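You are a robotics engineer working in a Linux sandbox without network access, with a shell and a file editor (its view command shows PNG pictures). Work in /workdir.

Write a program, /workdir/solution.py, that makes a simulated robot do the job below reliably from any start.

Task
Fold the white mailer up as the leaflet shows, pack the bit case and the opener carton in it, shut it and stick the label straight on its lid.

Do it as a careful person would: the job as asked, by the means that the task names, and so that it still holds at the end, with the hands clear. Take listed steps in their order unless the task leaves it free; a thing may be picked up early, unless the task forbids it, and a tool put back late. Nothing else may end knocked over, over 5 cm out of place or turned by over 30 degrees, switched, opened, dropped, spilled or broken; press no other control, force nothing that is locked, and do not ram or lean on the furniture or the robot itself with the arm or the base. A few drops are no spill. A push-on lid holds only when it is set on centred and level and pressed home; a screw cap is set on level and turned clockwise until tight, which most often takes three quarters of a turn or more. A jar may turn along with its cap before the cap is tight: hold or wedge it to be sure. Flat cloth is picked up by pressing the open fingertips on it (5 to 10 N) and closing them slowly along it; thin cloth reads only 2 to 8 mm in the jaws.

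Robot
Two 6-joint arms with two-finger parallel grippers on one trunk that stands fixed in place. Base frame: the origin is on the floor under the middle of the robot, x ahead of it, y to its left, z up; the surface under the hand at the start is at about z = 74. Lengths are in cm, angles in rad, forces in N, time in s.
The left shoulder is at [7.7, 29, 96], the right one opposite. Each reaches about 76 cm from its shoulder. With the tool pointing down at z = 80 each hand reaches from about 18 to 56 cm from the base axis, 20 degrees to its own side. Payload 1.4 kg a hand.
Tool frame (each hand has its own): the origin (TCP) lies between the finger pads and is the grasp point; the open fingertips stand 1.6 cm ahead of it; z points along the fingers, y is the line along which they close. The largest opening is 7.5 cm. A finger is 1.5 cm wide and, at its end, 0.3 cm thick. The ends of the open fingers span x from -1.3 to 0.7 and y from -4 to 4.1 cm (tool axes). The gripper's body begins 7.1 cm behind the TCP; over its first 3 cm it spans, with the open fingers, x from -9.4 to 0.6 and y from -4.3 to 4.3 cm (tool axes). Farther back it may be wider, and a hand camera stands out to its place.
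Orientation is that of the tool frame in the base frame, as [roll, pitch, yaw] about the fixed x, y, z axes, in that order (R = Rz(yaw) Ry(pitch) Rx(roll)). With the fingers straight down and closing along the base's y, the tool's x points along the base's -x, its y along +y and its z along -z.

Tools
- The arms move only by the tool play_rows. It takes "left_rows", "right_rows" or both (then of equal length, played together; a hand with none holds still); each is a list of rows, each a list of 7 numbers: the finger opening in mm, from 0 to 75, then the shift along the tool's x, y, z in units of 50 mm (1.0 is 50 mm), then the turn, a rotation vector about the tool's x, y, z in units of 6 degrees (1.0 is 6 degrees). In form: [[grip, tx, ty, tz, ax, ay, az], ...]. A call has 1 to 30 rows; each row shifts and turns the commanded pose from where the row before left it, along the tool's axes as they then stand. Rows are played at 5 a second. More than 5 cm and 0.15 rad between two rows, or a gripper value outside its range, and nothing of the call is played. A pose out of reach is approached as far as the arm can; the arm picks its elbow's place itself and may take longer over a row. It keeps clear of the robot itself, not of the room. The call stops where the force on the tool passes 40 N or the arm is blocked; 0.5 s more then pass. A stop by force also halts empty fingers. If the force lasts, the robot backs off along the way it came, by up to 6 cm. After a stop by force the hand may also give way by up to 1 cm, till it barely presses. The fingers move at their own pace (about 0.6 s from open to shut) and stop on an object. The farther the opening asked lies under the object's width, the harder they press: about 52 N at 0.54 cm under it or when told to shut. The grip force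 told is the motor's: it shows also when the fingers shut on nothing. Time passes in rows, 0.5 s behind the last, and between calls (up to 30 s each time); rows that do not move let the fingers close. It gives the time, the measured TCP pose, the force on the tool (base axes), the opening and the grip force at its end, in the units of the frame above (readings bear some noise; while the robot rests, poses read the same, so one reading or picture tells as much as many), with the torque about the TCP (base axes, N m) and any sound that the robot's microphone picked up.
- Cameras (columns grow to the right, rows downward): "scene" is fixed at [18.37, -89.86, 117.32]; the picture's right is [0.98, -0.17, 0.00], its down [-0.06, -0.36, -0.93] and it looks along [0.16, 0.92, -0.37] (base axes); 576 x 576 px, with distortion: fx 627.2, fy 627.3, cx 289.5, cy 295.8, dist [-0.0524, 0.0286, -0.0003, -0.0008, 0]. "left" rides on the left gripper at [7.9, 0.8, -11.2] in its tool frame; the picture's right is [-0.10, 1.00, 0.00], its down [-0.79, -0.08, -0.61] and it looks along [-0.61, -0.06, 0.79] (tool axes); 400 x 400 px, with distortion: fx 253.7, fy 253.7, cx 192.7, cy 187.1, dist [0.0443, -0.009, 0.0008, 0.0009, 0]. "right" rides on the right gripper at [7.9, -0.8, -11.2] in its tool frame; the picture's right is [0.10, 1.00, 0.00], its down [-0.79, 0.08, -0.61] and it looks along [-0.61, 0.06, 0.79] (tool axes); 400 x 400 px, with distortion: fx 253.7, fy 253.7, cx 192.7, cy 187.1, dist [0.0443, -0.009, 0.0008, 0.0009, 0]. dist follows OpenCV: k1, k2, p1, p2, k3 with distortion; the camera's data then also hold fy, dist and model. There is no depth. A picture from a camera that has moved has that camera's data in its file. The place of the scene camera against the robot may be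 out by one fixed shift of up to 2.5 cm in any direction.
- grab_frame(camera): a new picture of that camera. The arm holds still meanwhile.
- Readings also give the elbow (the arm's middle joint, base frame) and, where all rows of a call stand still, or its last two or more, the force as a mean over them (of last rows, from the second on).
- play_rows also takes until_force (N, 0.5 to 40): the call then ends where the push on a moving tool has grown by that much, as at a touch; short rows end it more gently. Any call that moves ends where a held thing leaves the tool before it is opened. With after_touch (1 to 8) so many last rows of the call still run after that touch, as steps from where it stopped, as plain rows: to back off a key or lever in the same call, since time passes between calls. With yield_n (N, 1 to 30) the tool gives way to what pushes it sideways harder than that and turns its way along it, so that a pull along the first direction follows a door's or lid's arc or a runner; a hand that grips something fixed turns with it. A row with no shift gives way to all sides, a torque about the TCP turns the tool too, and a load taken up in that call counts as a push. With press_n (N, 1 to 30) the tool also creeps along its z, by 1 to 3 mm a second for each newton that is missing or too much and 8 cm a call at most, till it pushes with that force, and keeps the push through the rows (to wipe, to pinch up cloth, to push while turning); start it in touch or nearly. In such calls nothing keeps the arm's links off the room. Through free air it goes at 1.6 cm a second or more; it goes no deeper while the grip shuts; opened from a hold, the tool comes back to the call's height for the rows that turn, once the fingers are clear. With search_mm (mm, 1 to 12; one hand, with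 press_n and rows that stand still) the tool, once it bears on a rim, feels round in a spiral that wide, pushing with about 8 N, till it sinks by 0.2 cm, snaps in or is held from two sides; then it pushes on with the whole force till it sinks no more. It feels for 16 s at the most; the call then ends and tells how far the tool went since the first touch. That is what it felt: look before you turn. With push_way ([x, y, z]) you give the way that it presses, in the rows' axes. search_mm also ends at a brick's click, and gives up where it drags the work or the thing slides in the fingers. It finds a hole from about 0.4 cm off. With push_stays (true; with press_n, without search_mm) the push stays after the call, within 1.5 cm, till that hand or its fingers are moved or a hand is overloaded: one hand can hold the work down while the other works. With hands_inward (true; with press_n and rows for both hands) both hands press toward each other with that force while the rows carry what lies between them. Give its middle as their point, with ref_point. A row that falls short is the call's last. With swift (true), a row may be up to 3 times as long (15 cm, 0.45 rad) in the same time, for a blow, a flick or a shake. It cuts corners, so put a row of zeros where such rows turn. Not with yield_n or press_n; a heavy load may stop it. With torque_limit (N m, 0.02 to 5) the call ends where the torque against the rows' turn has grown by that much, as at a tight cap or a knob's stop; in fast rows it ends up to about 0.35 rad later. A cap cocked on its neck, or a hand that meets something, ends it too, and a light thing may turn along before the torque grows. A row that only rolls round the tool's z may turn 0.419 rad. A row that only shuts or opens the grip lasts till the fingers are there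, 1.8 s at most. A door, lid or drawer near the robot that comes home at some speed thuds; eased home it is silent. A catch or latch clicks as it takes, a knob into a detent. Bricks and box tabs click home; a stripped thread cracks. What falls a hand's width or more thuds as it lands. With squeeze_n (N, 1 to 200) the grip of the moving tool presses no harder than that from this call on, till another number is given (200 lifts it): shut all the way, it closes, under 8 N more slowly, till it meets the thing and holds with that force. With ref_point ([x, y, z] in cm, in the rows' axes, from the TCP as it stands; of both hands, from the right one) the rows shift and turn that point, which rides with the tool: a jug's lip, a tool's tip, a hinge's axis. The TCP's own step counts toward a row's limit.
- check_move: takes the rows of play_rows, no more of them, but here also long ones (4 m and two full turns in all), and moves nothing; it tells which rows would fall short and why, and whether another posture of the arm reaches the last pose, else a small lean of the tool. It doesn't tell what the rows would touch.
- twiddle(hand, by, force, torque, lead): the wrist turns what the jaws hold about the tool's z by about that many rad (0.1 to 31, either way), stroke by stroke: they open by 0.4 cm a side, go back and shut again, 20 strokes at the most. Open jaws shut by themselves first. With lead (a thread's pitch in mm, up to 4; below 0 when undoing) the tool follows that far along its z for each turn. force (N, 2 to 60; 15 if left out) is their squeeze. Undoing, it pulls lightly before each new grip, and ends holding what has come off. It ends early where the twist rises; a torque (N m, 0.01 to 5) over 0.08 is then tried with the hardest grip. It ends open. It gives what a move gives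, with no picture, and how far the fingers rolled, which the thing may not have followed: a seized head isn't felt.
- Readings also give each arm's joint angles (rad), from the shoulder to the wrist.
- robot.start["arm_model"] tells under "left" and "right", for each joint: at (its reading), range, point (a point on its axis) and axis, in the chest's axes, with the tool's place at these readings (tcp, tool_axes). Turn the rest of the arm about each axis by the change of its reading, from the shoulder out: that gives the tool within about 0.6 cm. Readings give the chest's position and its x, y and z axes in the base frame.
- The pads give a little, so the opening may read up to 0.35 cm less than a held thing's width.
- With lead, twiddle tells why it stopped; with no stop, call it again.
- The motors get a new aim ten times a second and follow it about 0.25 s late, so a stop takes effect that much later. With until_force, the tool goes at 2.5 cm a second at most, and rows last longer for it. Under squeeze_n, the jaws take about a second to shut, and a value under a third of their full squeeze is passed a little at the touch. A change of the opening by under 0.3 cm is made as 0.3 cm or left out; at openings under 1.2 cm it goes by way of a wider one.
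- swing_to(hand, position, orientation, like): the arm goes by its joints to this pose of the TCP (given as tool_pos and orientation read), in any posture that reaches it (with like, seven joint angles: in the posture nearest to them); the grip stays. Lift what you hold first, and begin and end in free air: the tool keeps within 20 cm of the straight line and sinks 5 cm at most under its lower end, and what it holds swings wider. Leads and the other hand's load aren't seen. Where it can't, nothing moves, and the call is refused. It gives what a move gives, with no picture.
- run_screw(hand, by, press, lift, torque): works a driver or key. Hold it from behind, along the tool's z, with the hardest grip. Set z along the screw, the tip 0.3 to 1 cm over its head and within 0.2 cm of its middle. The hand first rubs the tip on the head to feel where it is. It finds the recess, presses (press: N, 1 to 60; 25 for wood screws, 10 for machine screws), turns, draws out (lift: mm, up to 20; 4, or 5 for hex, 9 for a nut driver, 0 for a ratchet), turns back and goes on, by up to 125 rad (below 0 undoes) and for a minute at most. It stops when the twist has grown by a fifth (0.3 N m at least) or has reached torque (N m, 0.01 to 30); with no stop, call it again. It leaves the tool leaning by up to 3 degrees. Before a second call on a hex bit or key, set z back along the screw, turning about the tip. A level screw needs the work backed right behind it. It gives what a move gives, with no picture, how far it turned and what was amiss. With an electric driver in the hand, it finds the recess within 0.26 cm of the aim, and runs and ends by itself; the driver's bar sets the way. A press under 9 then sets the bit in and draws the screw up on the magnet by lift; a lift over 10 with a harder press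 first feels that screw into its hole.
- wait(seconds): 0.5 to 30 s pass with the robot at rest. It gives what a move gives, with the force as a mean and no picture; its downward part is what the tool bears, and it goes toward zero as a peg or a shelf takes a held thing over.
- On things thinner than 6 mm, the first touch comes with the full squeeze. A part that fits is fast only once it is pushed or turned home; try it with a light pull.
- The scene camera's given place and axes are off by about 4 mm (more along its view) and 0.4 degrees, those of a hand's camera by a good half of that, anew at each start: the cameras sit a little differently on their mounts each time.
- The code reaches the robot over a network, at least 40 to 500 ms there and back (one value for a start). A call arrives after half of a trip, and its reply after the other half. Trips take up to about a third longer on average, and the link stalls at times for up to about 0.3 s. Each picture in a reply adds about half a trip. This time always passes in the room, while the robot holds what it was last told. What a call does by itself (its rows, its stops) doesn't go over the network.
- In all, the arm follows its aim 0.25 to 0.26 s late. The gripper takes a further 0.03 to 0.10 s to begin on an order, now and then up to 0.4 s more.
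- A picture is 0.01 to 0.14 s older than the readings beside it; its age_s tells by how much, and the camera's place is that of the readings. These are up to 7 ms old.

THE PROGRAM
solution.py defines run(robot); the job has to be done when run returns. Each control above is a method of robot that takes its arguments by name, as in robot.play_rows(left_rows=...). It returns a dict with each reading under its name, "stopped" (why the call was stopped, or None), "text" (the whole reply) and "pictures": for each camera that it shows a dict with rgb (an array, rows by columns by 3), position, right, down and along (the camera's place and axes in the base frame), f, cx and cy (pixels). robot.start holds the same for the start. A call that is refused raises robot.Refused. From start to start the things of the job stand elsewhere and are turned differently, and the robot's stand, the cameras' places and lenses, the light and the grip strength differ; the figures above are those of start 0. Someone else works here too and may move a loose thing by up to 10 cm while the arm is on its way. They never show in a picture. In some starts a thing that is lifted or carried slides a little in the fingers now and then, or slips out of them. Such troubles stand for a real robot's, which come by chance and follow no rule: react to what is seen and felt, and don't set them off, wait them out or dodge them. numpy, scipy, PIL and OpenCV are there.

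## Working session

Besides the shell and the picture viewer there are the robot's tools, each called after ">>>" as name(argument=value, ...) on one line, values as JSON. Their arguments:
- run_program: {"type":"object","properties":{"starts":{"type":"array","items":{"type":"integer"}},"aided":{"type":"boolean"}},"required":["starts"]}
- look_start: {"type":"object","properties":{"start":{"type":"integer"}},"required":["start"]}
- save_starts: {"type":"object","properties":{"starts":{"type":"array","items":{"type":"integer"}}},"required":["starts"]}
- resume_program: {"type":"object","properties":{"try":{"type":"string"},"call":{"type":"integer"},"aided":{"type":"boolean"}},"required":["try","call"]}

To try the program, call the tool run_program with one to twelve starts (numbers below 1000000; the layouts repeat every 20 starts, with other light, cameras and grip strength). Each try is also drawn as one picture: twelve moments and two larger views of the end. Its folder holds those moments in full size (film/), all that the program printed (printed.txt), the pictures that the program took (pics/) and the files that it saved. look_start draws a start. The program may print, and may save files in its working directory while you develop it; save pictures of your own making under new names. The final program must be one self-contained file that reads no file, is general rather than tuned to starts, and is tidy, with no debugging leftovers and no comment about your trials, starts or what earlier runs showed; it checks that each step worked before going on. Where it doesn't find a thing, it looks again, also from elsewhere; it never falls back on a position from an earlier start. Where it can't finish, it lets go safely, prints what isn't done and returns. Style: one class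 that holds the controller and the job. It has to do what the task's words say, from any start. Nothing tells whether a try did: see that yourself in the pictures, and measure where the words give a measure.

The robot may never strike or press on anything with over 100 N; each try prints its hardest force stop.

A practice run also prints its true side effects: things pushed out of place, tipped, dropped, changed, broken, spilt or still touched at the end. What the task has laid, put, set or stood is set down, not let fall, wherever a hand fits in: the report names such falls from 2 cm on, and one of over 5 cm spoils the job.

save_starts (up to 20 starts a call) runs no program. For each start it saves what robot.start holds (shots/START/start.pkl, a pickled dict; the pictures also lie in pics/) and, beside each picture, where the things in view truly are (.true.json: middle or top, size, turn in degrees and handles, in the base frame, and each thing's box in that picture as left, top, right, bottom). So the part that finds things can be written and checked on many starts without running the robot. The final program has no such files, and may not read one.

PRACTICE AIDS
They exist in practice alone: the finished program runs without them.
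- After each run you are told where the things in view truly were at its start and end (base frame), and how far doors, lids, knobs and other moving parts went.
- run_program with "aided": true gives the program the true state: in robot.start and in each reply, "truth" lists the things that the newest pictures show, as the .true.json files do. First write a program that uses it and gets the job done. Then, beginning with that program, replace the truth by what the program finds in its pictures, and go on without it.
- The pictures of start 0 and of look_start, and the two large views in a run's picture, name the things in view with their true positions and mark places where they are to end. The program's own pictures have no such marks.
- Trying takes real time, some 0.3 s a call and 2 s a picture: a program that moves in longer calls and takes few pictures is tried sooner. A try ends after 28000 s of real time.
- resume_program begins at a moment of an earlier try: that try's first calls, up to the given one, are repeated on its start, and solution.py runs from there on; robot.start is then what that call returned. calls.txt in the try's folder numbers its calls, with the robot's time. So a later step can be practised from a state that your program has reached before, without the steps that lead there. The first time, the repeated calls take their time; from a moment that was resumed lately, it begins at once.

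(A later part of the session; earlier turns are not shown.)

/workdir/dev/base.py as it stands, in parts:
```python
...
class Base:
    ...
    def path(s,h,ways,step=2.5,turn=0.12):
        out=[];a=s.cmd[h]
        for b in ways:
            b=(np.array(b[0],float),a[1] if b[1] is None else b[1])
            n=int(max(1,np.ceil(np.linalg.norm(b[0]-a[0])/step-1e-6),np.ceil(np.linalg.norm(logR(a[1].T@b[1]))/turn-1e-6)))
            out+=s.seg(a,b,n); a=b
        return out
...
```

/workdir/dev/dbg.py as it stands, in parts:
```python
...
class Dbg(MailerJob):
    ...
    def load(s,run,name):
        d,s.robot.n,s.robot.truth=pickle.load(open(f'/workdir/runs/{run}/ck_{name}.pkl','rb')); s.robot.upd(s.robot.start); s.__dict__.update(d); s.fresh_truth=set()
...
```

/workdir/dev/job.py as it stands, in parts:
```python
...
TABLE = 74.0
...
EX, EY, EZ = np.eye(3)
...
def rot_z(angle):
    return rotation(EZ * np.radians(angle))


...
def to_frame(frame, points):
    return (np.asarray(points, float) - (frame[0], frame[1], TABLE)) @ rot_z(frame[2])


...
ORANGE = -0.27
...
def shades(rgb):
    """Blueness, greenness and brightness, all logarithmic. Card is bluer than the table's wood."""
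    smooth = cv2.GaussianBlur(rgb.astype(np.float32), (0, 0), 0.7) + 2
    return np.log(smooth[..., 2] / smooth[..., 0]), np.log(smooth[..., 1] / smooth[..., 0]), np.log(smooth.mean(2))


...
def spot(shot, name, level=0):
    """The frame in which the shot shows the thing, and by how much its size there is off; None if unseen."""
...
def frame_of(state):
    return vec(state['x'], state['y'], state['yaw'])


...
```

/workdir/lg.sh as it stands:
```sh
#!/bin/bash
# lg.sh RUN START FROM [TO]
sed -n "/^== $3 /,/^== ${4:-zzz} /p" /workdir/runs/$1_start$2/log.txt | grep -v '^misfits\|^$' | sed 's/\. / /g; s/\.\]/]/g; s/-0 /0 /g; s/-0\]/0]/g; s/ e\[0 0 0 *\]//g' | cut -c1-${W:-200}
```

```bash
cd /workdir/tmp && cat > seat.py <<'E'
import sys,pickle,glob
sys.path.insert(0,'/workdir/dev')
from job import *
np.set_printoptions(suppress=True,precision=2,linewidth=220)
for run in sys.argv[1:]:
    run,side=run.split(':'); tr=pickle.load(open(f'/workdir/runs/{run}/trace.pkl','rb')); print('##',run,side)
    for t in tr:
        if t['stage']==side and t['where'].startswith(('seat_tabs',)):
            st=t['state']; b=frame_of(st); p,R=t['tips'][side]; p=to_frame(b,p+TABLE*EZ); R=rot_z(-b[2])@R; r=t['reading']
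            print(t['n'],t['where'][-2:],p,'ydir',R[:,1],'o',t['open'][side],'ff',r[side+'_finger_force'],'F',np.round(r[side+'_contact_force']).astype(int),*[f"{st[k]:.1f}" for k in (side+' outer',side+' top',side+' inner','front','back')],r.get('heard') or '')
E
python3 seat.py 123_start27:left 123_start23:left 123_start29:left 123_start25:right 123_start28:right | sed 's/  */ /g'
```

```text
## 123_start27 left
243 99 [-1.13 8.63 2.67] ydir [-0.01 1. -0.01] o 1.35 ff 1.1 F [ 2 -2 0] 89.8 61.3 112.7 89.3 82.3 
244 00 [2.17 8.7 2.41] ydir [ 0.01 1. -0.01] o 1.35 ff 0.8 F [-2 -1 2] 89.8 63.5 111.3 89.3 82.3 
245 04 [2.65 8.66 1.68] ydir [-0.01 1. -0.01] o 1.35 ff 1.1 F [-1 0 2] 89.8 65.1 110.4 89.3 82.3 
246 05 [2.6 8.75 1.65] ydir [-0. 1. -0.01] o 0.87 ff 25.5 F [-4 3 1] 90.1 67.3 112.7 89.3 82.3 
247 09 [2.48 8.62 1.5 ] ydir [ 0. 1. -0.01] o 1.11 ff 4.5 F [-2 0 4] 89.8 69.3 108.2 89.3 82.3 
248 09 [2.43 8.62 1.4 ] ydir [ 0.01 1. -0.01] o 1.05 ff 9.0 F [-5 3 14] 90.4 68.8 109.3 89.3 82.3 
249 09 [2.37 8.59 1.31] ydir [ 0.01 1. -0.01] o 1.05 ff 9.0 F [-3 3 21] 90.4 68.8 109.3 89.2 82.3 
250 09 [2.34 8.58 1.26] ydir [ 0.01 1. -0.01] o 1.05 ff 8.4 F [-3 3 26] 90.3 69.0 109.2 89.3 82.3 
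251 09 [2.27 8.6 1.1 ] ydir [ 0.01 1. -0.01] o 1.05 ff 8.2 F [-5 4 30] 90.3 69.0 109.2 89.2 82.3 
252 09 [2.22 8.78 0.82] ydir [ 0.01 1. -0.01] o 1.05 ff 8.0 F [-8 4 31] 90.3 69.0 109.3 89.2 82.3 
253 09 [2.49 8.67 1.44] ydir [-0. 1. -0.01] o 1.05 ff 8.2 F [-5 2 20] 90.4 68.9 109.4 89.5 82.3 
## 123_start23 left
214 99 [-0.93 8.68 2.66] ydir [-0.01 1. -0.01] o 1.34 ff 0.7 F [ 0 -1 0] 89.9 59.2 114.9 89.3 82.0 
215 00 [2.31 8.72 2.32] ydir [-0. 1. -0.01] o 1.34 ff 1.1 F [-2 0 3] 90.0 59.3 115.3 89.2 82.0 
216 04 [2.72 8.72 1.71] ydir [-0.01 1. -0.01] o 1.29 ff 0.7 F [-1 0 3] 90.0 60.3 115.4 89.3 82.0 
217 05 [2.71 8.89 1.7 ] ydir [-0.01 1. -0. ] o 0.92 ff 5.8 F [-1 -1 3] 90.3 61.5 118.1 89.3 82.0 
218 09 [2.7 8.9 1.54] ydir [-0.01 1. -0. ] o 0.92 ff 6.7 F [-6 0 11] 90.3 62.7 117.1 89.2 82.0 
219 09 [2.66 8.9 1.47] ydir [-0.01 1. 0. ] o 0.92 ff 6.0 F [-4 1 16] 90.2 63.8 115.9 89.2 82.0 
220 09 [2.65 8.93 1.39] ydir [-0.01 1. 0. ] o 0.92 ff 6.2 F [-8 0 19] 90.0 67.8 112.1 89.2 82.0 
221 09 [2.64 8.94 1.28] ydir [-0.01 1. 0. ] o 0.92 ff 7.0 F [-5 0 24] 89.9 71.2 108.9 89.2 82.0 
222 09 [2.56 8.97 1.18] ydir [-0.01 1. 0. ] o 0.92 ff 6.8 F [-7 1 29] 89.9 72.7 107.5 89.2 82.1 
223 09 [2.48 9.09 0.87] ydir [-0.01 1. 0.01] o 0.92 ff 6.3 F [-7 0 29] 89.8 75.8 104.4 89.2 82.2 
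224 09 [2.4 9.14 0.76] ydir [-0.01 1. 0.01] o 0.92 ff 6.7 F [-5 -2 32] 89.7 78.1 102.2 89.2 82.4 
225 09 [2.44 9.16 0.69] ydir [-0.01 1. 0. ] o 0.92 ff 7.0 F [-9 0 37] 89.6 80.3 100.0 89.2 82.6 click, click
226 12 [2.76 8.82 1.7 ] ydir [-0. 1. 0.] o 0.94 ff 7.5 F [ 2 -2 -8] 89.7 80.4 99.9 89.6 82.7 
227 13 [2.71 8.79 1.67] ydir [-0. 1. 0.] o 1.33 ff 0.1 F [ 1 -1 -2] 89.6 79.2 100.0 89.6 82.7 
228 14 [2.69 8.78 1.65] ydir [-0. 1. 0.] o 3.54 ff 0.1 F [ 0 -1 -1] 89.6 79.2 100.0 89.6 82.7 
229 15 [-1.26 9.01 10.63] ydir [-0. 1. 0.] o 3.54 ff 0.1 F [ 0 1 -3] 89.6 79.2 100.0 89.6 82.7 
## 123_start29 left
234 99 [-0.52 8.76 2.89] ydir [-0.01 1. -0. ] o 1.34 ff 0.5 F [ 0 -1 0] 89.8 64.8 110.0 90.2 83.3 
235 00 [2.24 8.76 2.19] ydir [-0. 1. -0.] o 1.34 ff 1.7 F [-6 2 4] 89.6 69.9 105.6 90.1 83.3 
236 04 [2.77 8.73 1.51] ydir [-0.01 1. -0. ] o 1.34 ff 2.7 F [-4 1 5] 89.7 69.7 106.1 90.1 83.3 
237 05 [2.75 8.88 1.48] ydir [-0.01 1. 0.01] o 0.92 ff 4.3 F [-2 1 6] 90.0 69.0 111.0 90.1 83.3 
238 09 [2.69 8.89 1.37] ydir [-0.01 1. 0. ] o 0.92 ff 4.7 F [-4 2 14] 89.9 72.4 107.7 90.1 83.3 
239 09 [2.7 8.9 1.27] ydir [-0.01 1. 0.01] o 0.95 ff 5.2 F [-6 2 16] 89.7 79.6 100.8 90.1 83.3 
240 09 [2.69 8.91 1.24] ydir [-0.01 1. 0. ] o 0.92 ff 5.0 F [-7 3 16] 89.7 81.9 98.5 90.1 83.3 click, click
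241 12 [2.83 8.9 1.54] ydir [-0.01 1. -0. ] o 0.95 ff 5.2 F [ 0 -2 -4] 89.7 81.9 98.4 90.1 83.3 
242 13 [2.87 8.83 1.52] ydir [-0.01 1. -0. ] o 1.34 ff 0.0 F [ 0 0 -2] 89.6 80.7 98.5 90.1 83.3 
243 14 [2.86 8.8 1.54] ydir [-0.01 1. -0. ] o 3.53 ff 0.0 F [ 1 0 -2] 89.6 80.7 98.5 90.1 83.3 
244 15 [-1.16 8.87 10.46] ydir [-0. 1. -0.] o 3.53 ff 0.1 F [ 0 0 -3] 89.6 80.7 98.5 90.1 83.3 
## 123_start25 right
294 99 [-1.18 -8.96 2.72] ydir [0.01 1. 0.02] o 1.25 ff 0.4 F [0 2 0] 89.7 69.6 106.6 89.7 84.0 
295 00 [ 1.12 -9.03 2.31] ydir [0.02 1. 0.01] o 1.29 ff 2.9 F [-5 -2 4] 89.6 70.2 105.2 89.7 84.0 
296 04 [ 1.58 -9. 1.72] ydir [0.02 1. 0. ] o 1.32 ff 4.0 F [-6 -4 6] 89.6 70.1 105.4 89.7 84.0 
297 05 [ 1.72 -9.02 1.63] ydir [0.02 1. 0.01] o 1.02 ff 3.7 F [0 0 1] 89.9 69.3 109.4 89.7 84.0 
298 07 [ 1.72 -9.02 1.63] ydir [0.02 1. 0.01] o 1.02 ff 4.4 F [ 0 -1 1] 89.9 69.3 109.4 89.7 84.0 
299 09 [ 1.8 -9.12 1.22] ydir [ 0.02 1. -0. ] o 1.02 ff 4.9 F [-4 -4 9] 89.9 69.3 109.5 89.7 84.0 
300 09 [ 1.81 -9.14 1.13] ydir [0.02 1. 0. ] o 1.02 ff 4.8 F [-4 -2 12] 90.0 69.2 109.6 89.7 84.0 
301 09 [ 1.75 -9.14 1.02] ydir [ 0.02 1. -0. ] o 1.02 ff 4.7 F [-2 1 18] 90.0 69.2 109.6 89.7 84.0 
302 09 [ 1.7 -9.12 0.96] ydir [ 0.02 1. -0. ] o 1.02 ff 4.3 F [-5 -4 20] 90.1 69.2 109.6 89.7 84.0 
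303 09 [ 1.69 -9.15 0.88] ydir [0.02 1. 0. ] o 1.02 ff 4.5 F [-7 -5 25] 89.9 69.3 109.5 89.7 84.0 
304 09 [ 1.62 -9.17 0.76] ydir [ 0.02 1. -0. ] o 1.02 ff 4.3 F [-5 -5 28] 90.0 69.2 109.6 89.7 84.0 
305 09 [ 1.46 -9.35 0.41] ydir [ 0.02 1. -0.01] o 1.02 ff 4.8 F [-3 -3 28] 90.0 69.2 109.6 89.7 84.0 
306 09 [ 1.36 -9.52 0.12] ydir [ 0.02 1. -0.01] o 1.02 ff 3.7 F [-5 -1 29] 89.9 69.4 109.4 89.7 84.0 
307 09 [ 1.3 -9.52 0.02] ydir [ 0.02 1. -0.02] o 1.02 ff 5.0 F [-6 -6 33] 90.0 69.3 109.5 89.7 84.0 
308 12 [ 1.9 -9.02 1.39] ydir [0.03 1. 0.01] o 1.02 ff 4.5 F [-1 1 -3] 89.9 69.2 109.6 89.7 84.0 
309 13 [ 1.87 -8.97 1.35] ydir [0.03 1. 0.01] o 1.32 ff 0.2 F [-2 -1 -1] 89.8 69.5 107.4 89.7 84.0 
310 04 [ 1.88 -9. 1.33] ydir [0.03 1. 0.01] o 1.32 ff 0.4 F [0 2 0] 89.8 69.5 107.4 89.7 84.0 
311 05 [ 1.86 -9.11 1.28] ydir [0.03 1. 0. ] o 0.86 ff 32.0 F [-2 -2 1] 90.0 70.0 110.1 89.7 84.0 
312 09 [ 1.82 -9.17 1.2 ] ydir [ 0.02 1. -0. ] o 0.86 ff 31.7 F [1 4 8] 90.0 70.0 110.0 89.7 84.0 
313 09 [ 1.79 -9.18 1.09] ydir [0.02 1. 0. ] o 0.86 ff 31.8 F [ 1 5 13] 89.9 70.0 110.1 89.7 84.0 
314 09 [ 1.75 -9.18 1.03] ydir [0.02 1. 0. ] o 0.86 ff 32.2 F [-1 3 18] 89.9 70.1 109.9 89.7 84.0 
315 09 [ 1.72 -9.17 0.94] ydir [ 0.02 1. -0. ] o 0.86 ff 32.1 F [-2 2 20] 90.0 70.4 109.7 89.7 84.0 
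316 09 [ 1.67 -9.19 0.85] ydir [ 0.02 1. -0.01] o 0.86 ff 32.9 F [-6 -4 22] 90.3 70.7 109.4 89.7 84.0 
317 09 [ 1.62 -9.33 0.68] ydir [ 0.02 1. -0.01] o 0.86 ff 31.7 F [-4 -1 27] 89.9 71.2 109.0 89.7 84.0 
318 09 [ 1.47 -9.43 0.42] ydir [ 0.01 1. -0.01] o 0.86 ff 31.9 F [-5 -2 28] 89.9 71.2 108.9 89.7 84.0 
319 09 [ 1.4 -9.52 0.18] ydir [ 0.01 1. -0.02] o 0.86 ff 32.3 F [-3 0 30] 89.9 71.5 108.6 89.7 84.0 
320 09 [ 1.35 -9.56 0.04] ydir [ 0.01 1. -0.02] o 0.86 ff 32.5 F [-4 0 32] 89.9 71.9 108.2 89.7 84.0 
321 09 [ 1.34 -9.61 -0.07] ydir [ 0.01 1. -0.02] o 0.86 ff 32.3 F [-6 0 37] 89.9 72.6 107.5 89.7 84.0 
322 12 [ 1.85 -9.07 1.17] ydir [0.02 1. 0. ] o 0.89 ff 30.8 F [0 0 2] 89.7 87.3 93.2 89.7 84.0 click, click
323 13 [ 1.88 -9.01 1.2 ] ydir [0.02 1. 0.01] o 1.29 ff 0.1 F [1 3 1] 89.9 86.3 93.0 89.7 84.0 
324 14 [ 1.8 -8.98 1.19] ydir [0.02 1. 0. ] o 3.5 ff 0.5 F [1 3 2] 89.7 86.4 93.0 89.7 84.0 
325 15 [-2. -9.4 10.17] ydir [ 0.04 1. -0.01] o 3.5 ff 0.0 F [ 1 2 -1] 89.5 86.4 93.0 89.7 84.0 
## 123_start28 right
313 99 [-1.12 -9.02 2.59] ydir [-0. 1. 0.02] o 1.27 ff 0.7 F [ 2 4 -2] 89.9 69.3 109.4 88.6 83.7 
314 00 [ 1.49 -8.8 2.4 ] ydir [0.01 1. 0.02] o 1.31 ff 2.4 F [-5 -2 3] 89.6 70.5 104.4 88.6 83.7 
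315 04 [ 1.91 -8.77 1.82] ydir [0.01 1. 0.02] o 1.33 ff 3.0 F [-3 -1 6] 89.6 70.5 104.4 88.6 83.7 
316 05 [ 1.86 -8.98 1.79] ydir [0.01 1. 0.01] o 0.94 ff 4.7 F [-1 0 1] 89.8 73.6 106.6 88.6 83.7 
317 09 [ 1.95 -9.05 1.21] ydir [ 0.01 1. -0. ] o 0.94 ff 4.7 F [-4 -4 6] 89.8 75.9 104.3 88.6 83.7 
318 09 [ 1.92 -9.07 1.06] ydir [ 0.01 1. -0. ] o 0.94 ff 4.6 F [-3 -4 8] 89.7 79.6 100.7 88.6 83.7 
319 09 [ 1.86 -9.03 0.98] ydir [ 0.01 1. -0. ] o 0.94 ff 4.2 F [-3 -5 13] 90.0 80.1 100.2 88.6 83.7 click, click
320 12 [ 2.04 -8.99 1.35] ydir [ 0.01 1. -0. ] o 0.94 ff 4.9 F [-2 -1 -3] 89.7 80.1 100.2 88.6 83.7 
321 13 [ 2.08 -8.98 1.4 ] ydir [ 0.01 1. -0. ] o 1.34 ff 0.0 F [ 0 1 -1] 89.6 79.8 99.5 88.6 83.7 
322 14 [ 2.15 -9.01 1.51] ydir [0.02 1. 0. ] o 3.54 ff 0.1 F [ 2 3 -2] 89.6 79.8 99.5 88.6 83.7 
323 15 [-1.85 -9.25 10.41] ydir [ 0.02 1. -0. ] o 3.54 ff 0.2 F [ 0 0 -3] 89.6 79.8 99.5 88.6 83.7 
```

```bash
cd /workdir/tmp && cat > f20.py <<'E'
import sys,pickle,glob
sys.path.insert(0,'/workdir/dev')
from job import *
np.set_printoptions(suppress=True,precision=2,linewidth=220)
def redo(shot,hues):
    hue,shot['green'],shot['light']=shades(shot['rgb']); shot['hue']=hue-np.median(hues[shot['mount']['camera']])
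    table=(np.abs(shot['hue'])<0.12)&(shot['light']>np.log(35))
    for shade,usual in (('green',-0.2),('light',np.log(110))): shot[shade]-=np.median(shot[shade][table]) if table.sum()>500 else usual
    return shot
if __name__=='__main__':
    f=sorted(glob.glob('/workdir/runs/123_start20/find_*.pkl'))[1]; d=pickle.load(open(f,'rb')); tiles=[]
    for sh in d['shots'][:4]:
        redo(sh,d['hues']); print(spot(sh,'opener carton'))
        m=np.dstack([(sh['green']<ORANGE)*255,np.clip(-sh['green']*500,0,255),np.zeros_like(sh['green'])]).astype(np.uint8)
        tiles.append(np.vstack([sh['rgb'],m]))
    cv2.imwrite('f20.png',np.hstack(tiles)[...,::-1])
E
python3 f20.py
```

```text
(array([38.29, 27.84, 87.34]), np.float64(0.3082434736898243))
(array([38.17, 29.31, 87.36]), np.float64(2.9989193149120545))
(array([38.2 , 29.82, 87.06]), np.float64(3.856938995683251))
(array([38.22, 30.01, 87.51]), np.float64(4.231660074687525))
```

View /workdir/tmp/f20.png

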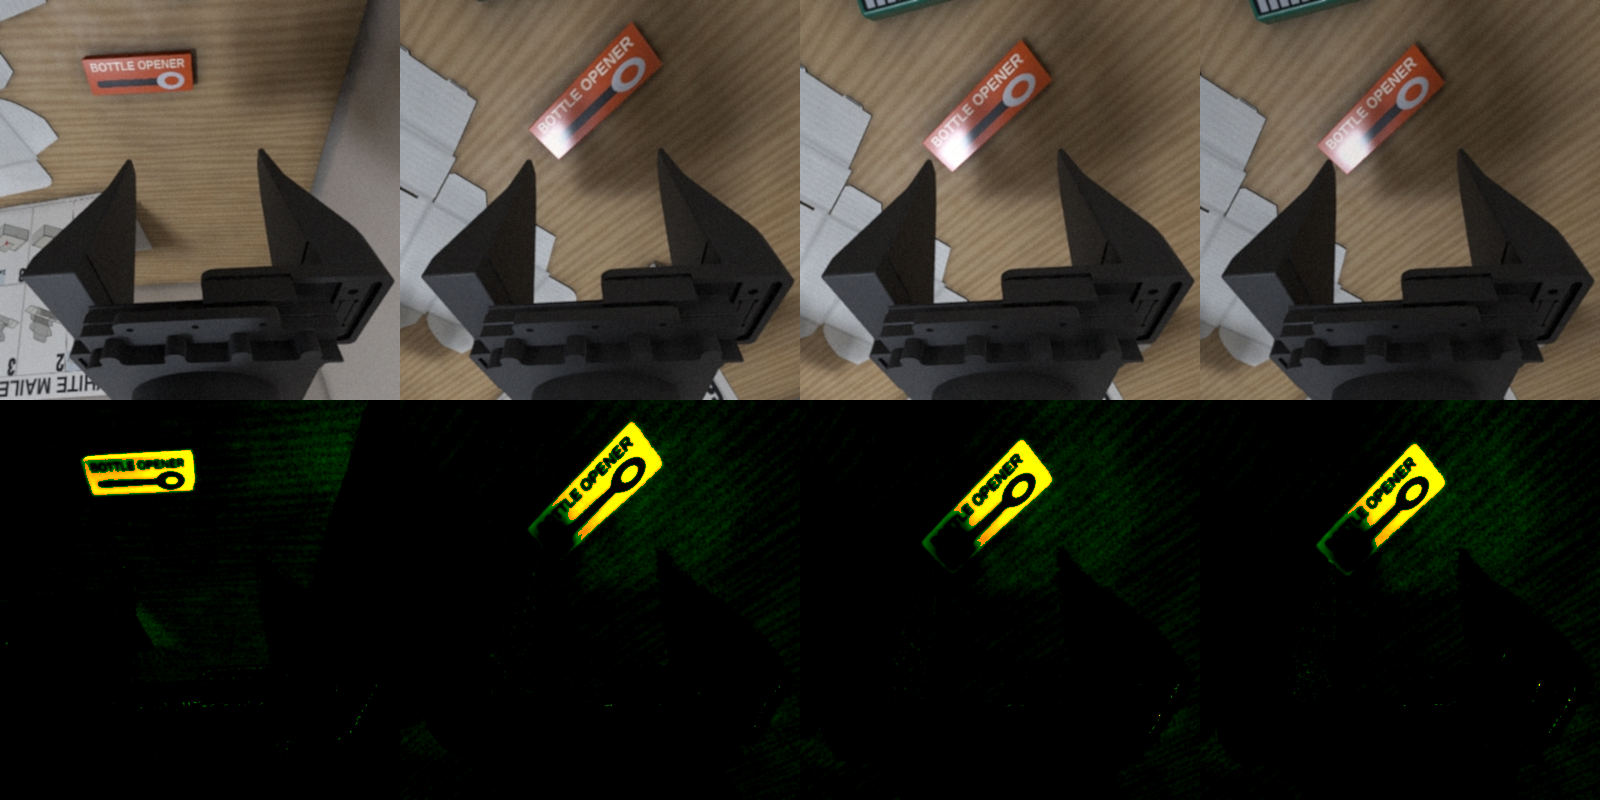

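```bash
cd /workdir && W=200 ./lg.sh 123 24 tuck case | head -34; echo; W=210 ./lg.sh 123 21 case shut | grep -v 'find\|withdraw' | head -75
```

```text
== tuck call 309
310 [527] crease_tuck:1566 R[-3 -36.1 18.2] e[0 -0.1 0.2] F[3 0 2] o7.48 | box[-0.1  0   0.6]
311 [529] hold_by_side:1557 R[-4.5 -49.9 18 ] e[0.1 0.1 0 ] F[1 0 0] o7.48 
312 [530] hold_by_side:1558 L[0.6 9 4.8] e[1.6 0 1.2] F[-1 1 -1] o0.86 | box[2.1 0.1 0.6]t4
313 [533] hold_by_side:1560 L[0 9.4 3.4] e[1 0.4 0.4] F[0 1 3] o0.86 | box[ 1.3  0.5 0 ]t2
314 [535] crease_tuck:1568 R[-1.3 -21 14.9] e[-0.3 0 -0.1] F[-4 -1 0] o7.48 | box[ 1.3  0.5 0 ]t2
317 LOOK crease_tuck:1569 [38.2 3.6 -0.2] back94 lid-22 w0.03 103/141 ERR [-0.1 0.1 -0.1] back+10 Louter-5
318 [540] crease_tuck:1571 R[7.7 -10.9 18.7] e[0 0.1 0.2] F[-1 -1 2] o7.48 | box[ 0.1 -0.1  0.1]t2
319 [542] crease_tuck:1572 R[7.7 -3.5 18.4] e[-0.1 0 -0.1] F[-3 -2 0] o7.48 | box[ 0.1 -0.1  0.1]t2
320 [543] crease_tuck:1573 R[7.9 -3.5 18.3] e[0.1 0 -0.2] F[-2 0 -1] o0.0 | box[0  -0.1  0.1]t2
!!!! FAIL crease the tuck flap the right hand missed the tuck flap ['crease_tuck:1573']
322 [545] back_out:1011 L[0.6 8.9 4.5] e[1.9 0.1 1.2] F[2 -2 -2] o0.86 | Ltop 79 box[2.2 0  1.2]t6
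323 [546] back_out:1013 L[0.7 8.9 4.6] e[1.9 0.1 1.2] F[2 -1 -2] o3.37 | box[ 2.3  0.1 -0.6]
324 [548] back_out:1016 L[-4 8.4 16 ] e[1.3 -0.2 1 ] F[1 -1 -2] o3.37 
325 [550] back_out:1011 R[8 -3.5 18.4] e[0.1 0 0 ] F[-5 -1 -1] o0.0 
326 [551] back_out:1016 R[6.9 -8.5 22.7] e[0.2 0.1 -0.3] F[0 0 -2] o0.0 
327 [555] review:1860 L[-0.7 21 15.5] e[0.3 0 0.5] F[-4 -1 -1] o7.5 R[-1 -20.9 15.3] e[0 0.1 0.3] F[4 3 2] o7.48 
330 LOOK review:1861 [40.4 4.1 -1.2] back86 lid-29 tuck4 w0.04 169/226 ERR [0 0.4 -0.4] lid-4 tuck+4 Louter-5
331 [558] crease_tuck:1566 R[-3.1 -36.3 17.6] e[-0.1 -0.3 -0.4] F[1 0 -1] o7.48 | box[ 0  -0.4  0.5]
332 [562] hold_by_side:1550 L[-0.9 9 8.4] e[0.1 0 0.4] F[0 0 2] o3.5 
333 [563] hold_by_side:1551 L[-0.8 9.2 3.1] e[0.2 0.2 0.1] F[0 0 3] o3.5 
334 [564] hold_by_side:1552 L[-0.7 9.3 3.2] e[0.3 0.3 0.2] F[0 -1 0] o0.86 | Linner 102 box[-0.1  0.3 -0.6]
335 [566] hold_by_side:1557 R[-5.6 -37.2 18.1] e[0.1 0 0.1] F[3 0 1] o7.48 
336 [567] hold_by_side:1558 L[-0.9 9.2 3.5] e[0.1 0.2 -0.1] F[0 1 -4] o0.86 | box[-0.2  0.4 -0.6]t1
337 [569] hold_by_side:1560 L[-0.9 9 3 ] e[0.1 0 0 ] F[0 0 13] o0.86 | box[-0.1  0.1 -0.7]
338 [571] crease_tuck:1568 R[-0.9 -20.9 15.4] e[0.1 0.1 0.4] F[0 0 1] o7.48 
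341 LOOK crease_tuck:1569 [37.1 3.3 -1 ] w0.03 142/192 ERR [0.3 0.2 -0.3] tuck+4 Louter-5 Linner-4
342 [576] crease_tuck:1571 R[11.5 -10.9 17.5] e[-0.1 0.1 0.2] F[-4 -1 1] o7.48 | box[-0.2 -0.2  0.3]
343 [577] crease_tuck:1572 R[11.7 -3.5 17.3] e[0 0 -0.1] F[-8 -2 -1] o7.48 
344 [579] crease_tuck:1573 R[11.5 -3.4 17.3] e[-0.2 0.1 0 ] F[-1 0 2] o0.22 | tuck 28
345 [582] crease_tuck:1574 R[10.8 -3.3 15 ] e[-0.1 0.2 0.1] F[1 -2 4] o0.22 | lid -34 tuck 108 box[-0.2 -0.1  0.5]t1
346 [585] crease_tuck:1575 | box[-0.2 -0.1  0.5]t1
347 [588] crease_tuck:1576 R[10.6 -3.5 17.1] F[-4 -2 0] o0.22 | lid -26 tuck 62 box[-0.2 -0.1  0.5]t1
348 [590] crease_tuck:1577 R[10.7 -3.4 17.1] e[0.1 0.1 0 ] F[0 -1 0] o3.01 

== case call 392
393 [554] stand_box:1586 R[-1 -21.1 15.1] e[0 -0.1 0.1] F[-2 -1 -2] o7.47 | box[-0.2 -0.2  0.2]
394 [556] hold_by_side:1558 L[0.8 9.4 4.4] e[1.8 0.4 0.8] F[2 -2 -2] o0.87 | box[2.4 0.6 2 ]t3
395 [558] hold_by_side:1560 L[-0.4 9.5 3.1] e[0.6 0.5 0.1] F[-2 1 0] o0.87 | box[0.9 0.6 1.5]
396 [559] stand_box:1591 L[0.7 9.2 3.9] e[1.7 0.2 0.9] F[3 -2 -1] o0.87 | box[2.1 0.3 1.5]t3
397 [560] stand_box:1592 L[0.8 9 4 ] e[1.8 0 1 ] F[0 0 -1] o3.47 | Ltop 78 box[2.1 0.2 2.6]
398 [561] stand_box:1593 L[0.3 8.9 12.1] e[1.3 -0.1 1.1] F[2 0 -2] o3.47 
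399 [564] stand_box:1594 L[-0.5 21 15.4] e[0.5 0 0.4] F[0 -1 0] o7.47 R[-1.1 -21.2 15.1] e[-0.1 -0.2 0.1] F[-4 -2 -1] o7.47 
402 LOOK stand_box:1595 [41 9.6 9.4] tuck58 w0.05 233/333 ERR [-0.1 0.1 -0.2] Ltop+4 Linner-4 Router-4
403 [566] pack:1602 R[-3.3 -36.1 17.8] e[-0.3 -0.1 -0.2] F[-3 1 -1] o7.47 | box[ 0  -0.1  0.2]
404 [569] pick:1178 L[0.9 27.7 11.8] e[0.1 0 0.2] F[-5 1 1] o7.47 
found bit case [34.8 39.1  2 ] error [-0.16, -0.13] 0.2 pictures 1
406 [571] pick:1180 L[-1.1 30.1 3.3] e[0.2 0 0.1] F[0 0 2] o7.47 
408 [574] pick:1182 L[-1.5 30.1 0.7] e[-0.2 0 0 ] F[0 0 2] o7.47 
410 [576] lift:1188 L[-1.4 30.1 0.7] e[-0.2 0 0 ] F[0 0 0] o4.77 
411 [577] lift:1190 L[-1.6 30.2 3.5] e[-0.3 0.1 -0.2] F[0 0 -3] o4.77 
412 [583] pack:1606 L[0.1 0.1 9.7] e[-0.2 0.1 0 ] F[-3 3 -2] o4.77 | b[0  -0.1 10.1 -0.8]
414 [586] set_down:1209 L[0.1 0.4 1.8] e[-0.3 0 0.1] F[-1 0 2] o4.77 | b[-0.1  0.2  2.2  0.2]
416 [587] set_down:1209 L[0 0.5 0.9] e[-0.2 0.1 0.1] F[-1 0 3] o4.77 | lid -25 b[-0.1  0.4  1.3  0.2]
417 [587] set_down:1210 L[0 0.5 0.8] e[-0.3 0.1 0 ] F[-4 2 1] o5.77 
418 [589] set_down:1212 L[0.1 0.5 9.8] e[-0.1 0 -0.2] F[0 0 -2] o5.77 | tuck 59
420 [591] pack:1611 L[-0.7 18.7 10.1] e[0 0.3 0.1] F[1 -1 -1] o5.77 
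== carton call 420
421 [592] stand_box:1586 L[-0.9 21 15 ] e[0.1 0 0 ] F[3 -1 0] o7.47 R[-1.2 -21 15.2] e[-0.2 0 0.2] F[-6 -1 0] o7.47 
424 LOOK stand_box:1588 [41.2 9.4 9.5] w0.05 231/351 ERR [0.1 0 -0.1] Ltop+4 Linner-4 Router-4
425 [595] pack:1602 R[-2.9 -36 18.2] e[0.1 0 0.2] F[-4 2 -1] o7.47 
426 [598] pick:1178 L[12.7 23.8 12.1] e[-0.1 0 0.2] F[4 -1 0] o7.47 
found opener carton [50.6 35.1  0 ] error [-0.09, -0.13] 0.2 pictures 1
428 [600] pick:1180 L[13.5 23.8 3.4] e[0 0 0.2] F[0 0 2] o7.47 
430 [602] pick:1182 L[13.4 23.8 0.7] e[-0.1 0 0 ] F[0 0 3] o7.47 
432 [606] lift:1188 L[13.5 23.8 0.6] e[0 0 -0.1] F[5 -1 1] o4.12 
433 [606] lift:1190 L[13.4 23.7 3.2] e[-0.1 -0.1 -0.5] F[0 0 -3] o4.12 
434 [612] pack:1606 L[0.3 -0.3 9.6] e[0 -0.3 -0.1] F[-4 3 0] o4.12 | o[ 0.4 -0.2  9.9 -0.8]
436 [614] set_down:1209 L[0.2 0.1 3.6] e[-0.1 0 0 ] F[-1 1 0] o4.12 | o[0.2 0.1 3.9 0.2]
438 [615] set_down:1209 L[0.1 0 2.8] e[-0.2 -0.1 0.1] F[-3 3 5] o4.12 | o[0.1 0.1 3.1 0.2]
439 [616] set_down:1210 L[0.2 0.1 2.6] e[-0.1 -0.1 0 ] F[0 -1 1] o5.12 
440 [617] set_down:1212 L[0.2 0.1 9.7] e[-0.2 0 -0.3] F[0 0 -3] o5.12 
442 [619] pack:1611 L[-0.5 18.2 10.2] e[0.2 0 0.2] F[4 -1 -1] o5.12 
== wings call 442
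443 [621] stand_box:1586 L[-0.8 21.1 14.9] e[0.2 0.1 -0.1] F[3 -1 -1] o7.5 R[-1.1 -20.8 15.1] e[-0.1 0.2 0.1] F[1 0 1] o7.47 
446 LOOK stand_box:1588 [41.2 9.6 9.5] w0.09 254/354 off-0.2 ERR [0.1 0.1 -0.2] Ltop+4 Linner-4 Router-4
447 [625] crease_wings:1641 L[8.1 11.7 11.6] e[-0.1 -0.1 0.3] F[1 1 2] o7.5 R[8.4 -11.9 11.3] e[0.1 -0.1 0 ] F[1 -1 2] o7.47 
448 [626] crease_wings:1643 L[7.9 9.6 11.4] e[-0.2 0 0 ] F[3 1 -2] o7.5 R[8.2 -9.7 11.2] e[0.1 -0.1 -0.3] F[4 0 -3] o7.47 
449 [628] crease_wings:1644 L[7.9 9.6 11.5] e[-0.1 0 0 ] F[1 0 0] o0.22 R[8 -9.4 11.6] e[-0.1 0.2 0.2] F[0 0 0] o0.22 | Lwing 34 Rwing 34 b[-0.6  0.4  1.3  0.7] o[-0.3  0.2  3.1  0.7] box[-0.4  0.5  0.6]
450 [632] crease_wings:1646 L[7.5 7.6 12 ] e[-0.1 0.3 0.3] F[-2 6 0] o0.22 R[7.8 -9.3 11.7] e[-0.1 0.2 0.1] F[2 -1 1] o0.22 | Lwing 119 Rwing 39 box[-0.4  0.5  0.9]t1
451 [636] crease_wings:1647 | box[-0.4  0.5  0.9]t1
452 [640] crease_wings:1648 L[7.8 9.3 11.8] e[-0.1 -0.1 0.2] F[0 -1 1] o0.22 R[7.7 -6.9 12 ] e[0.1 0.4 0.2] F[-7 -3 2] o0.22 | Lwing 43 Rwing 120 box[-0.3  0.1  2.4]t1
453 [643] crease_wings:1650 | box[-0.3 0   2 ]t1
454 [646] crease_wings:1651 L[7.7 8.9 12 ] e[0.1 -0.1 0.2] F[4 -1 -5] o0.22 R[7.8 -8.9 12 ] e[0.2 0.1 0.3] F[-2 0 4] o0.22 | Lwing 63 Rwing 66 box[0   0.1  2 ]t1
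455 [648] crease_wings:1653 L[7.6 8.9 12 ] e[0.1 0 0.2] F[1 0 -3] o3.01 R[7.8 -8.8 12.1] e[0.2 0.1 0.3] F[-1 0 2] o3.01 
456 [650] crease_wings:1654 L[2.4 14.4 15.2] e[0 -0.1 0.2] F[-3 -2 1] o3.01 R[2.6 -14.8 14.9] e[0.1 -0.2 -0.1] F[-3 -1 2] o3.01 
459 LOOK fold_wings:1688 [40.7 9.7 10.6] lid-21 w0.05 176/213 ERR [-0.4 0 -0.9] lid+5 Ltop+4 Linner-4 Router-4
460 [652] swing_lid:1665 L[8 12.1 10.9] e[-0.2 0 0 ] F[-4 -1 1] o5.52 R[8.3 -12.1 10.8] e[0.2 -0.1 -0.1] F[-7 2 1] o5.52 | box[ 0.4 0   0.9]
461 [654] swing_lid:1666 L[8 6.6 10.8] e[-0.3 0 0 ] F[4 3 -2] o5.52 R[8.3 -6.7 10.9] e[0 0 0.1] F[-6 -2 1] o5.52 | lid -31 Lwing 118 Rwing 112
462 [656] swing_lid:1668 L[7.8 6.1 10.9] e[-0.1 0.1 -0.2] F[4 3 -2] o3.53 R[8 -6.1 10.8] e[0.1 -0.2 -0.3] F[8 -2 -1] o3.53 | lid -25 Lwing 133 Rwing 124
463 [656] swing_lid:1668 L[8.1 5.4 10.8] e[-0.2 0.1 0 ] F[-4 2 2] o2.85 R[8.5 -5.6 10.6] e[0.2 -0.3 -0.3] F[-6 -2 1] o2.85 | lid -24 Lwing 152 Rwing 131 o[-0.1  0.5  3.1  0.9] box[ 0.4 0   2.3]
464 [658] swing_lid:1668 L[8.6 5.1 10.6] e[-0.1 0.2 0 ] F[-4 3 1] o2.17 R[8.8 -5 10.3] e[0.1 -0.2 -0.3] F[8 -1 0] o2.29 | Lwing 162 Rwing 148
465 [660] swing_lid:1670 L[6.5 4.9 11.1] e[-0.1 0.1 -0.1] F[4 2 -3] o2.11 R[6.8 -5 10.8] e[0.2 -0.2 -0.4] F[7 -1 -3] o2.01 | lid -1 tuck 57 Linner 102 Rwing 152 o[-0.4  2.6  3.1 -0.1] box[ 0.4 0   1.3]
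466 [662] swing_lid:1670 L[4.1 4.6 10.5] e[-0.2 0 -0.2] F[3 0 0] o1.64 R[4.6 -4.8 10.5] e[0.2 -0.1 -0.2] F[6 -1 -2] o1.46 | lid 22 tuck 55 Lwing 164 Rwing 159 o[-0.9  2.6  3.1  0.9]
467 [663] swing_lid:1670 L[2.4 4.5 9.4] e[-0.3 -0.1 0.1] F[1 3 2] o1.36 R[2.7 -4.7 9.3] e[0.1 -0.1 0 ] F[2 -2 4] o1.46 | back 87 lid 44 tuck 54 Lwing 167
468 [668] swing_lid:1671 
469 [670] swing_lid:1672 L[3.3 9.9 10.2] e[-0.1 -0.1 -0.1] F[-3 -2 0] o3.97 R[3.5 -10.1 10 ] e[0.2 -0.1 -0.2] F[-2 2 0] o3.94 | lid 19 Lwing 98 Rwing 93 box[ 0.4 0   2.3]
470 [671] swing_lid:1674 L[3.3 11 15 ] e[-0.1 0 -0.3] F[1 0 -2] o3.97 R[3.4 -11 14.9] e[0.1 0 -0.3] F[0 2 -3] o3.94 
471 [674] swing_lid:1676 L[-1 21 15] F[3 1 -1] o7.47 R[-0.9 -21 15 ] e[0.1 0 0 ] F[-2 0 -1] o7.44 
474 LOOK swing_lid:1677 [40.4 10.7 13.1] lid21 tuck55 Rwing98 w0.13 276/371 off1.8 ERR [-0.2 0.2 0 ] Ltop+5 Linner-4 Rwing+4 Router-4
!!!! FAIL fold the wings the opener carton has slid under a wing ['fold_wings:1691']
476 [676] back_out:1011 L[-0.1 19.9 15.1] F[2 1 -1] o7.47 | b[-0.7 -1.1  1.2  2.7] o[-0.5  2   3.1  0.7] box[ 0.1 -0.3  0 ]
477 [677] back_out:1011 R[-1.7 -22 15 ] F[-2 0 -2] o7.44 
478 [678] back_out:1016 R[-2.8 -24.8 21.1] e[0.1 0 -0.2] F[0 0 -1] o7.44 
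479 [680] review:1860 L[-1.1 20.9 15.1] e[-0.1 -0.1 0.1] F[3 0 1] o7.47 R[-1 -20.8 15.4] e[0 0.2 0.4] F[-2 -1 2] o7.44 
482 LOOK review:1861 [40.5 10.8 13.1] w0.13 287/384 off1.8 ERR [-0.1 0.3 0 ] Ltop+5 Linner-4 Rwing+5 Router-4
483 [683] swing_lid:1665 L[4 12 10.9] e[0 0.3 0.1] F[1 1 0] o5.46 R[3.8 -11.8 10.9] e[-0.1 -0.1 0.1] F[-3 0 2] o5.46 
484 [685] swing_lid:1666 L[4.1 6.4 11 ] e[0 0.2 0.1] F[1 2 2] o5.46 R[4 -6.5 10.8] e[-0.1 -0.3 0 ] F[-5 -3 3] o5.46 | Lwing 119 Rwing 123
485 [686] swing_lid:1668 L[3.5 6 10.7] e[0.1 0.3 0 ] F[3 2 0] o3.16 R[3.5 -5.9 10.5] e[0.1 -0.2 -0.2] F[3 -1 1] o3.16 | Lwing 127 Rwing 132 box[ 0.3 -0.3  0 ]
486 [687] swing_lid:1668 L[3.9 5.3 10.7] e[0 0.3 -0.1] F[-3 2 2] o2.36 R[3.9 -5.2 10.7] e[0 -0.2 -0.1] F[-5 -2 2] o2.48 | lid 18 Lwing 144 Rwing 148
```

```bash
cd /workdir && for s in 21 22 23 24 25 28 29; do echo "## $s"; W=150 ./lg.sh 123 $s right carton | grep '!!\|hold_by_side:15[56][08]\|^==' | sed 's/the commanded.*//; s/stopped in row//' ; done; grep -h '!!' runs/123_start2*/log.txt | grep -v FAIL | sed 's/.*!! //' | cut -c1-200 | sed 's/row [0-9]*/row N/g' | sort | uniq -c | sort -rn | head
```

```text
## 21
== right call 314
315 [432] hold_by_side:1550 L[-1.2 8.8 8.1] e[-0.2 -0.2 0.1] F[-1 1 2] o3.5 
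320 [438] hold_by_side:1558 L[-1.2 9.1 3.2] e[-0.2 0.1 -0.4] F[0 0 -3] o0.87 | box[-0.1  0.3 -0.1]t1
321 [442] hold_by_side:1560 L[-1.4 9.1 2.8] e[-0.4 0.1 -0.2] F[-5 0 22] o0.87 
362 [512] seat_tabs:1505 R[2.4 -8.6 1.8] F[0 2 3] o1.08 | Rinner 108 box[0.9 0.2 2.3] !!  1 (right hand): the held thing left the tool; 
== tuck call 372
375 [528] hold_by_side:1558 L[0.3 9.2 4.5] e[1.3 0.2 0.9] F[0 -1 -3] o0.87 | box[1.8 0.2 1.6]t3
376 [530] hold_by_side:1560 L[0 9.4 3 ] e[1 0.4 0 ] F[-3 3 3] o0.87 | box[1.4 0.6 1.6]
== case call 392
394 [556] hold_by_side:1558 L[0.8 9.4 4.4] e[1.8 0.4 0.8] F[2 -2 -2] o0.87 | box[2.4 0.6 2 ]t3
395 [558] hold_by_side:1560 L[-0.4 9.5 3.1] e[0.6 0.5 0.1] F[-2 1 0] o0.87 | box[0.9 0.6 1.5]
== carton call 420
## 22
== right call 244
245 [346] hold_by_side:1550 L[-1.1 8.8 8.4] e[-0.1 -0.2 0.4] F[1 -1 2] o3.49 
250 [352] hold_by_side:1558 L[-1.2 9 3.2] e[-0.2 0 -0.4] F[-1 0 -2] o0.86 | box[-0.1  0.2 -0.3]t1
251 [355] hold_by_side:1560 L[-1.3 9 2.9] e[-0.3 0 -0.1] F[-3 0 19] o0.86 
292 [425] seat_tabs:1505 R[2.8 -8.8 2 ] F[-2 -1 1] o0.93 | Rtop 71 Rinner 109 !!  1 (right hand): the held thing left the tool; the comm
295 [429] seat_tabs:1512 R[3 -8.8 1.4] F[0 1 0] o0.96  !!  2 (right hand): the held thing left the tool; 
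== tuck call 302
305 [440] hold_by_side:1558 L[1.1 9.2 4.7] e[2.1 0.2 1.1] F[2 0 -2] o0.86 | box[2.7 0.3 2 ]t3
306 [443] hold_by_side:1560 L[0.8 9.7 3.3] e[1.8 0.7 0.3] F[-1 1 1] o0.86 | box[2.2 1  2 ]t1
== case call 322
324 [468] hold_by_side:1558 L[1.8 9.4 5 ] e[2.8 0.4 1.4] F[-2 0 -1] o0.86 | box[3.3 0.6 2.3]t3
325 [470] hold_by_side:1560 L[0.3 9.4 3.4] e[1.3 0.4 0.4] F[-3 2 -1] o0.86 | box[1.8 0.6 1.9]t1
== carton call 350
## 23
== right call 233
234 [328] hold_by_side:1550 L[-1 8.9 8.1] e[0 -0.1 0.1] F[0 0 2] o3.5 | box[-0.1 0  -0.1]
239 [335] hold_by_side:1558 L[-1.3 9 3.4] e[-0.3 0 -0.2] F[-1 1 -2] o0.87 | box[-0.2  0.3 -0.1]
240 [338] hold_by_side:1560 L[-1.3 9.2 2.9] e[-0.3 0.2 -0.1] F[-2 0 16] o0.87 | box[0.1 0.4 0.7]
281 [406] seat_tabs:1505 R[2.8 -8.8 1.7] F[-1 0 0] o0.94 | Rtop 74 Rinner 106 !!  1 (right hand): the held thing left the tool; the comm
== tuck call 291
294 [421] hold_by_side:1558 L[0.7 9 4.8] e[1.7 0 1.2] F[-1 0 -4] o0.87 | box[2  0  0.5]t3
295 [424] hold_by_side:1560 L[0.1 9.7 3.2] e[1.1 0.7 0.2] F[-2 2 1] o0.87 | box[1.2 0.9 0.6]t1
== case call 311
313 [448] hold_by_side:1558 L[0.9 9.3 4.7] e[1.9 0.3 1.1] F[-2 1 -1] o0.87 | box[2.2 0.5 1.4]t3
314 [450] hold_by_side:1560 L[-0.2 9.4 3.2] e[0.8 0.4 0.2] F[-2 1 1] o0.87 | box[1.1 0.7 0.8]t1
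== carton call 339
## 24
== right call 223
224 [387] hold_by_side:1550 L[-1.1 9.1 8 ] e[-0.1 0.1 0 ] F[-3 3 1] o3.5 
229 [395] hold_by_side:1558 L[-1.3 9.1 3.5] e[-0.3 0.1 -0.1] F[0 0 -3] o0.88 | box[-0.2  0.4 -0.1]t1
230 [398] hold_by_side:1560 L[-1.5 8.9 3 ] e[-0.5 -0.1 0 ] F[-7 0 23] o0.86 | box[0   0.1  0.4]
270 [477] seat_tabs:1504 R[2.8 -8.7 2.4] F[-2 -1 1] o1.19 | Rinner 107 !!  1 (right hand): the held thing left the tool; 
272 [480] seat_tabs:1505 R[3.1 -8.8 2 ] F[0 -1 0] o1.01 | Rinner 110 !!  1 (right hand): the held thing left the tool; 
279 [489] seat_tabs:1509 R[3.1 -8.7 1.3] F[-1 0 6] o1.03  !!  1 (right hand): the held thing left the tool; 
== tuck call 309
312 [530] hold_by_side:1558 L[0.6 9 4.8] e[1.6 0 1.2] F[-1 1 -1] o0.86 | box[2.1 0.1 0.6]t4
313 [533] hold_by_side:1560 L[0 9.4 3.4] e[1 0.4 0.4] F[0 1 3] o0.86 | box[ 1.3  0.5 0 ]t2
!!!! FAIL crease the tuck flap the right hand missed the tuck flap ['crease_tuck:1573']
332 [562] hold_by_side:1550 L[-0.9 9 8.4] e[0.1 0 0.4] F[0 0 2] o3.5 
336 [567] hold_by_side:1558 L[-0.9 9.2 3.5] e[0.1 0.2 -0.1] F[0 1 -4] o0.86 | box[-0.2  0.4 -0.6]t1
337 [569] hold_by_side:1560 L[-0.9 9 3 ] e[0.1 0 0 ] F[0 0 13] o0.86 | box[-0.1  0.1 -0.7]
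== case call 353
355 [598] hold_by_side:1558 L[-1 9.2 3.7] e[0 0.2 0.1] F[-1 0 -3] o0.86 | box[-0.4  0.4  0.1]t1
356 [600] hold_by_side:1560 L[-1 9 3] F[-5 1 15] o0.86 | box[-0.1  0.1 -0.1]
== carton call 382
## 25
== right call 249
250 [354] hold_by_side:1550 L[-1.2 8.8 8.1] e[-0.2 -0.2 0.1] F[1 0 2] o3.5 | box[ 0  0   0.2]
255 [361] hold_by_side:1558 L[-1.3 9 3.4] e[-0.3 0 -0.2] F[0 1 -2] o0.86 | box[-0.2  0.3  0.2]t1
256 [364] hold_by_side:1560 L[-1.3 9.2 2.9] e[-0.3 0.2 -0.1] F[-6 0 26] o0.86 | box[0  0.4 0.4]
297 [434] seat_tabs:1505 R[2.6 -8.7 1.6] F[0 0 1] o1.02 | Rinner 109 !!  1 (right hand): the held thing left the tool; 
322 [457] seat_tabs:1512 R[2.9 -8.8 1.2] F[0 0 2] o0.89 | Rtop 87 Rinner 93 !!  4 (right hand): the held thing left the tool; the comman
== tuck call 329
332 [469] hold_by_side:1558 L[1 9.1 4.9] e[2 0.1 1.3] F[2 0 -1] o0.86 | box[2.5 0.3 1.1]t4
333 [472] hold_by_side:1560 L[0.3 9.8 3.5] e[1.3 0.8 0.5] F[-1 1 -1] o0.86 | box[1.5 1.2 0.8]t2
== case call 349
351 [496] hold_by_side:1558 L[1.3 9.1 5 ] e[2.3 0.1 1.4] F[0 -1 -3] o0.86 | box[2.7 0.4 1.2]t4
352 [498] hold_by_side:1560 L[0.2 9.4 3.6] e[1.2 0.4 0.6] F[0 0 1] o0.86 | box[1.5 0.8 1 ]t1
== carton call 377
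## 28
== right call 268
269 [467] hold_by_side:1550 L[-1.3 8.9 8.3] e[-0.3 -0.1 0.3] F[0 0 2] o3.5 | box[0   0   0.1]
274 [474] hold_by_side:1558 L[-1.1 9 3.5] e[-0.1 0 -0.1] F[2 -2 -3] o0.87 | box[-0.1  0.2 -0.2]
275 [478] hold_by_side:1560 L[-1.2 9.1 3 ] e[-0.2 0.1 0 ] F[-6 1 26] o0.86 
316 [559] seat_tabs:1505 R[2.8 -8.9 1.8] F[-1 0 1] o0.94 | Rtop 74 Rinner 107 !!  1 (right hand): the held thing left the tool; the comm
== tuck call 327
330 [579] hold_by_side:1558 L[0.9 8.9 4.8] e[1.9 -0.1 1.2] F[0 1 0] o0.86 | box[ 2.2  0.1 -0.2]t3
331 [582] hold_by_side:1560 L[0.3 9.5 3.3] e[1.3 0.5 0.3] F[0 0 1] o0.86 | box[ 1.3  0.6 -0.1]t1
== case call 347
349 [612] hold_by_side:1558 L[1 9.2 4.7] e[2 0.2 1.1] F[1 -1 -2] o0.86 | box[2.3 0.4 0.5]t3
350 [614] hold_by_side:1560 L[0 9.2 3.3] e[1 0.2 0.3] F[1 -1 2] o0.86 | box[ 1.1  0.4 0 ]t1
== carton call 375
## 29
== right call 248
249 [480] hold_by_side:1550 L[-1 8.9 8.2] e[0 -0.1 0.2] F[-2 3 1] o3.5 | box[-0.1  0  -0.1]
254 [489] hold_by_side:1558 L[-1.1 9 3.5] e[-0.1 0 -0.1] F[3 -3 -3] o0.87 
255 [492] hold_by_side:1560 L[-1.1 9 3 ] e[-0.1 0 0 ] F[-4 1 23] o0.87 | box[0.1 0.1 0.3]
296 [581] seat_tabs:1505 R[2.6 -8.7 1.9] F[-1 0 1] o0.92 | Rinner 110 !!  1 (right hand): the held thing left the tool; 
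== tuck call 307
310 [604] hold_by_side:1558 L[0.9 9.1 5.1] e[1.9 0.1 1.5] F[0 0 -4] o0.87 | box[2.1 0.3 0.8]t3
311 [607] hold_by_side:1560 L[0 9.6 3.3] e[1 0.6 0.3] F[2 -2 1] o0.87 | box[1  0.7 0.3]t1
== case call 327
329 [640] hold_by_side:1558 L[0.9 9.2 4.8] e[1.9 0.2 1.2] F[0 0 -3] o0.87 | box[2  0.4 0.8]t3
330 [642] hold_by_side:1560 L[-0.2 9.4 3.4] e[0.8 0.4 0.4] F[-3 3 1] o0.87 | box[ 0.8  0.5 -0.2]
== carton call 355
     10 stopped in row N (right hand): the held thing left the tool; the commanded pose is now the measured one stopped in row N (right hand): the held thing left the tool; the commanded pose is now the measu
      1 stopped in row N (right hand): the held thing left the tool; the commanded pose is now the measured one heard: click, click stopped in row N (right hand): the held thing left the tool; the commanded p
      1 stopped in row N (left hand): the held thing left the tool; the commanded pose is now the measured one stopped in row N (left hand): the held thing left the tool; the commanded pose is now the measure
      1 stopped in row N (left hand): the force on the tool passed its limit at 55 N (the readings are from after the stop); the commanded pose is now the measured one stopped in row N (left hand): the force 
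      1 stopped in row N (left hand): the force on the tool passed its limit at 43 N (the readings are from after the stop); the commanded pose is now the measured one stopped in row N (left hand): the force 
      1 out of reach right hand out of reach, approached as far as the arm can: row N (row N: the arm would meet the robot's body; short by 4.1 cm and 
      1 out of reach right hand out of reach, approached as far as the arm can: row N (row N: the arm would meet the robot's body; short by 3.7 cm and 
      1 out of reach right hand out of reach, approached as far as the arm can: row N (row N: the arm would meet the robot's body; short by 3.3 cm and 
      1 out of reach right hand out of reach, approached as far as the arm can: row N (row N: the arm would meet the robot's body; short by 3.0 cm and 
      1 out of reach right hand out of reach, approached as far as the arm can: row N (row N: the arm would meet the robot's body; short by 2.6 cm and 
```

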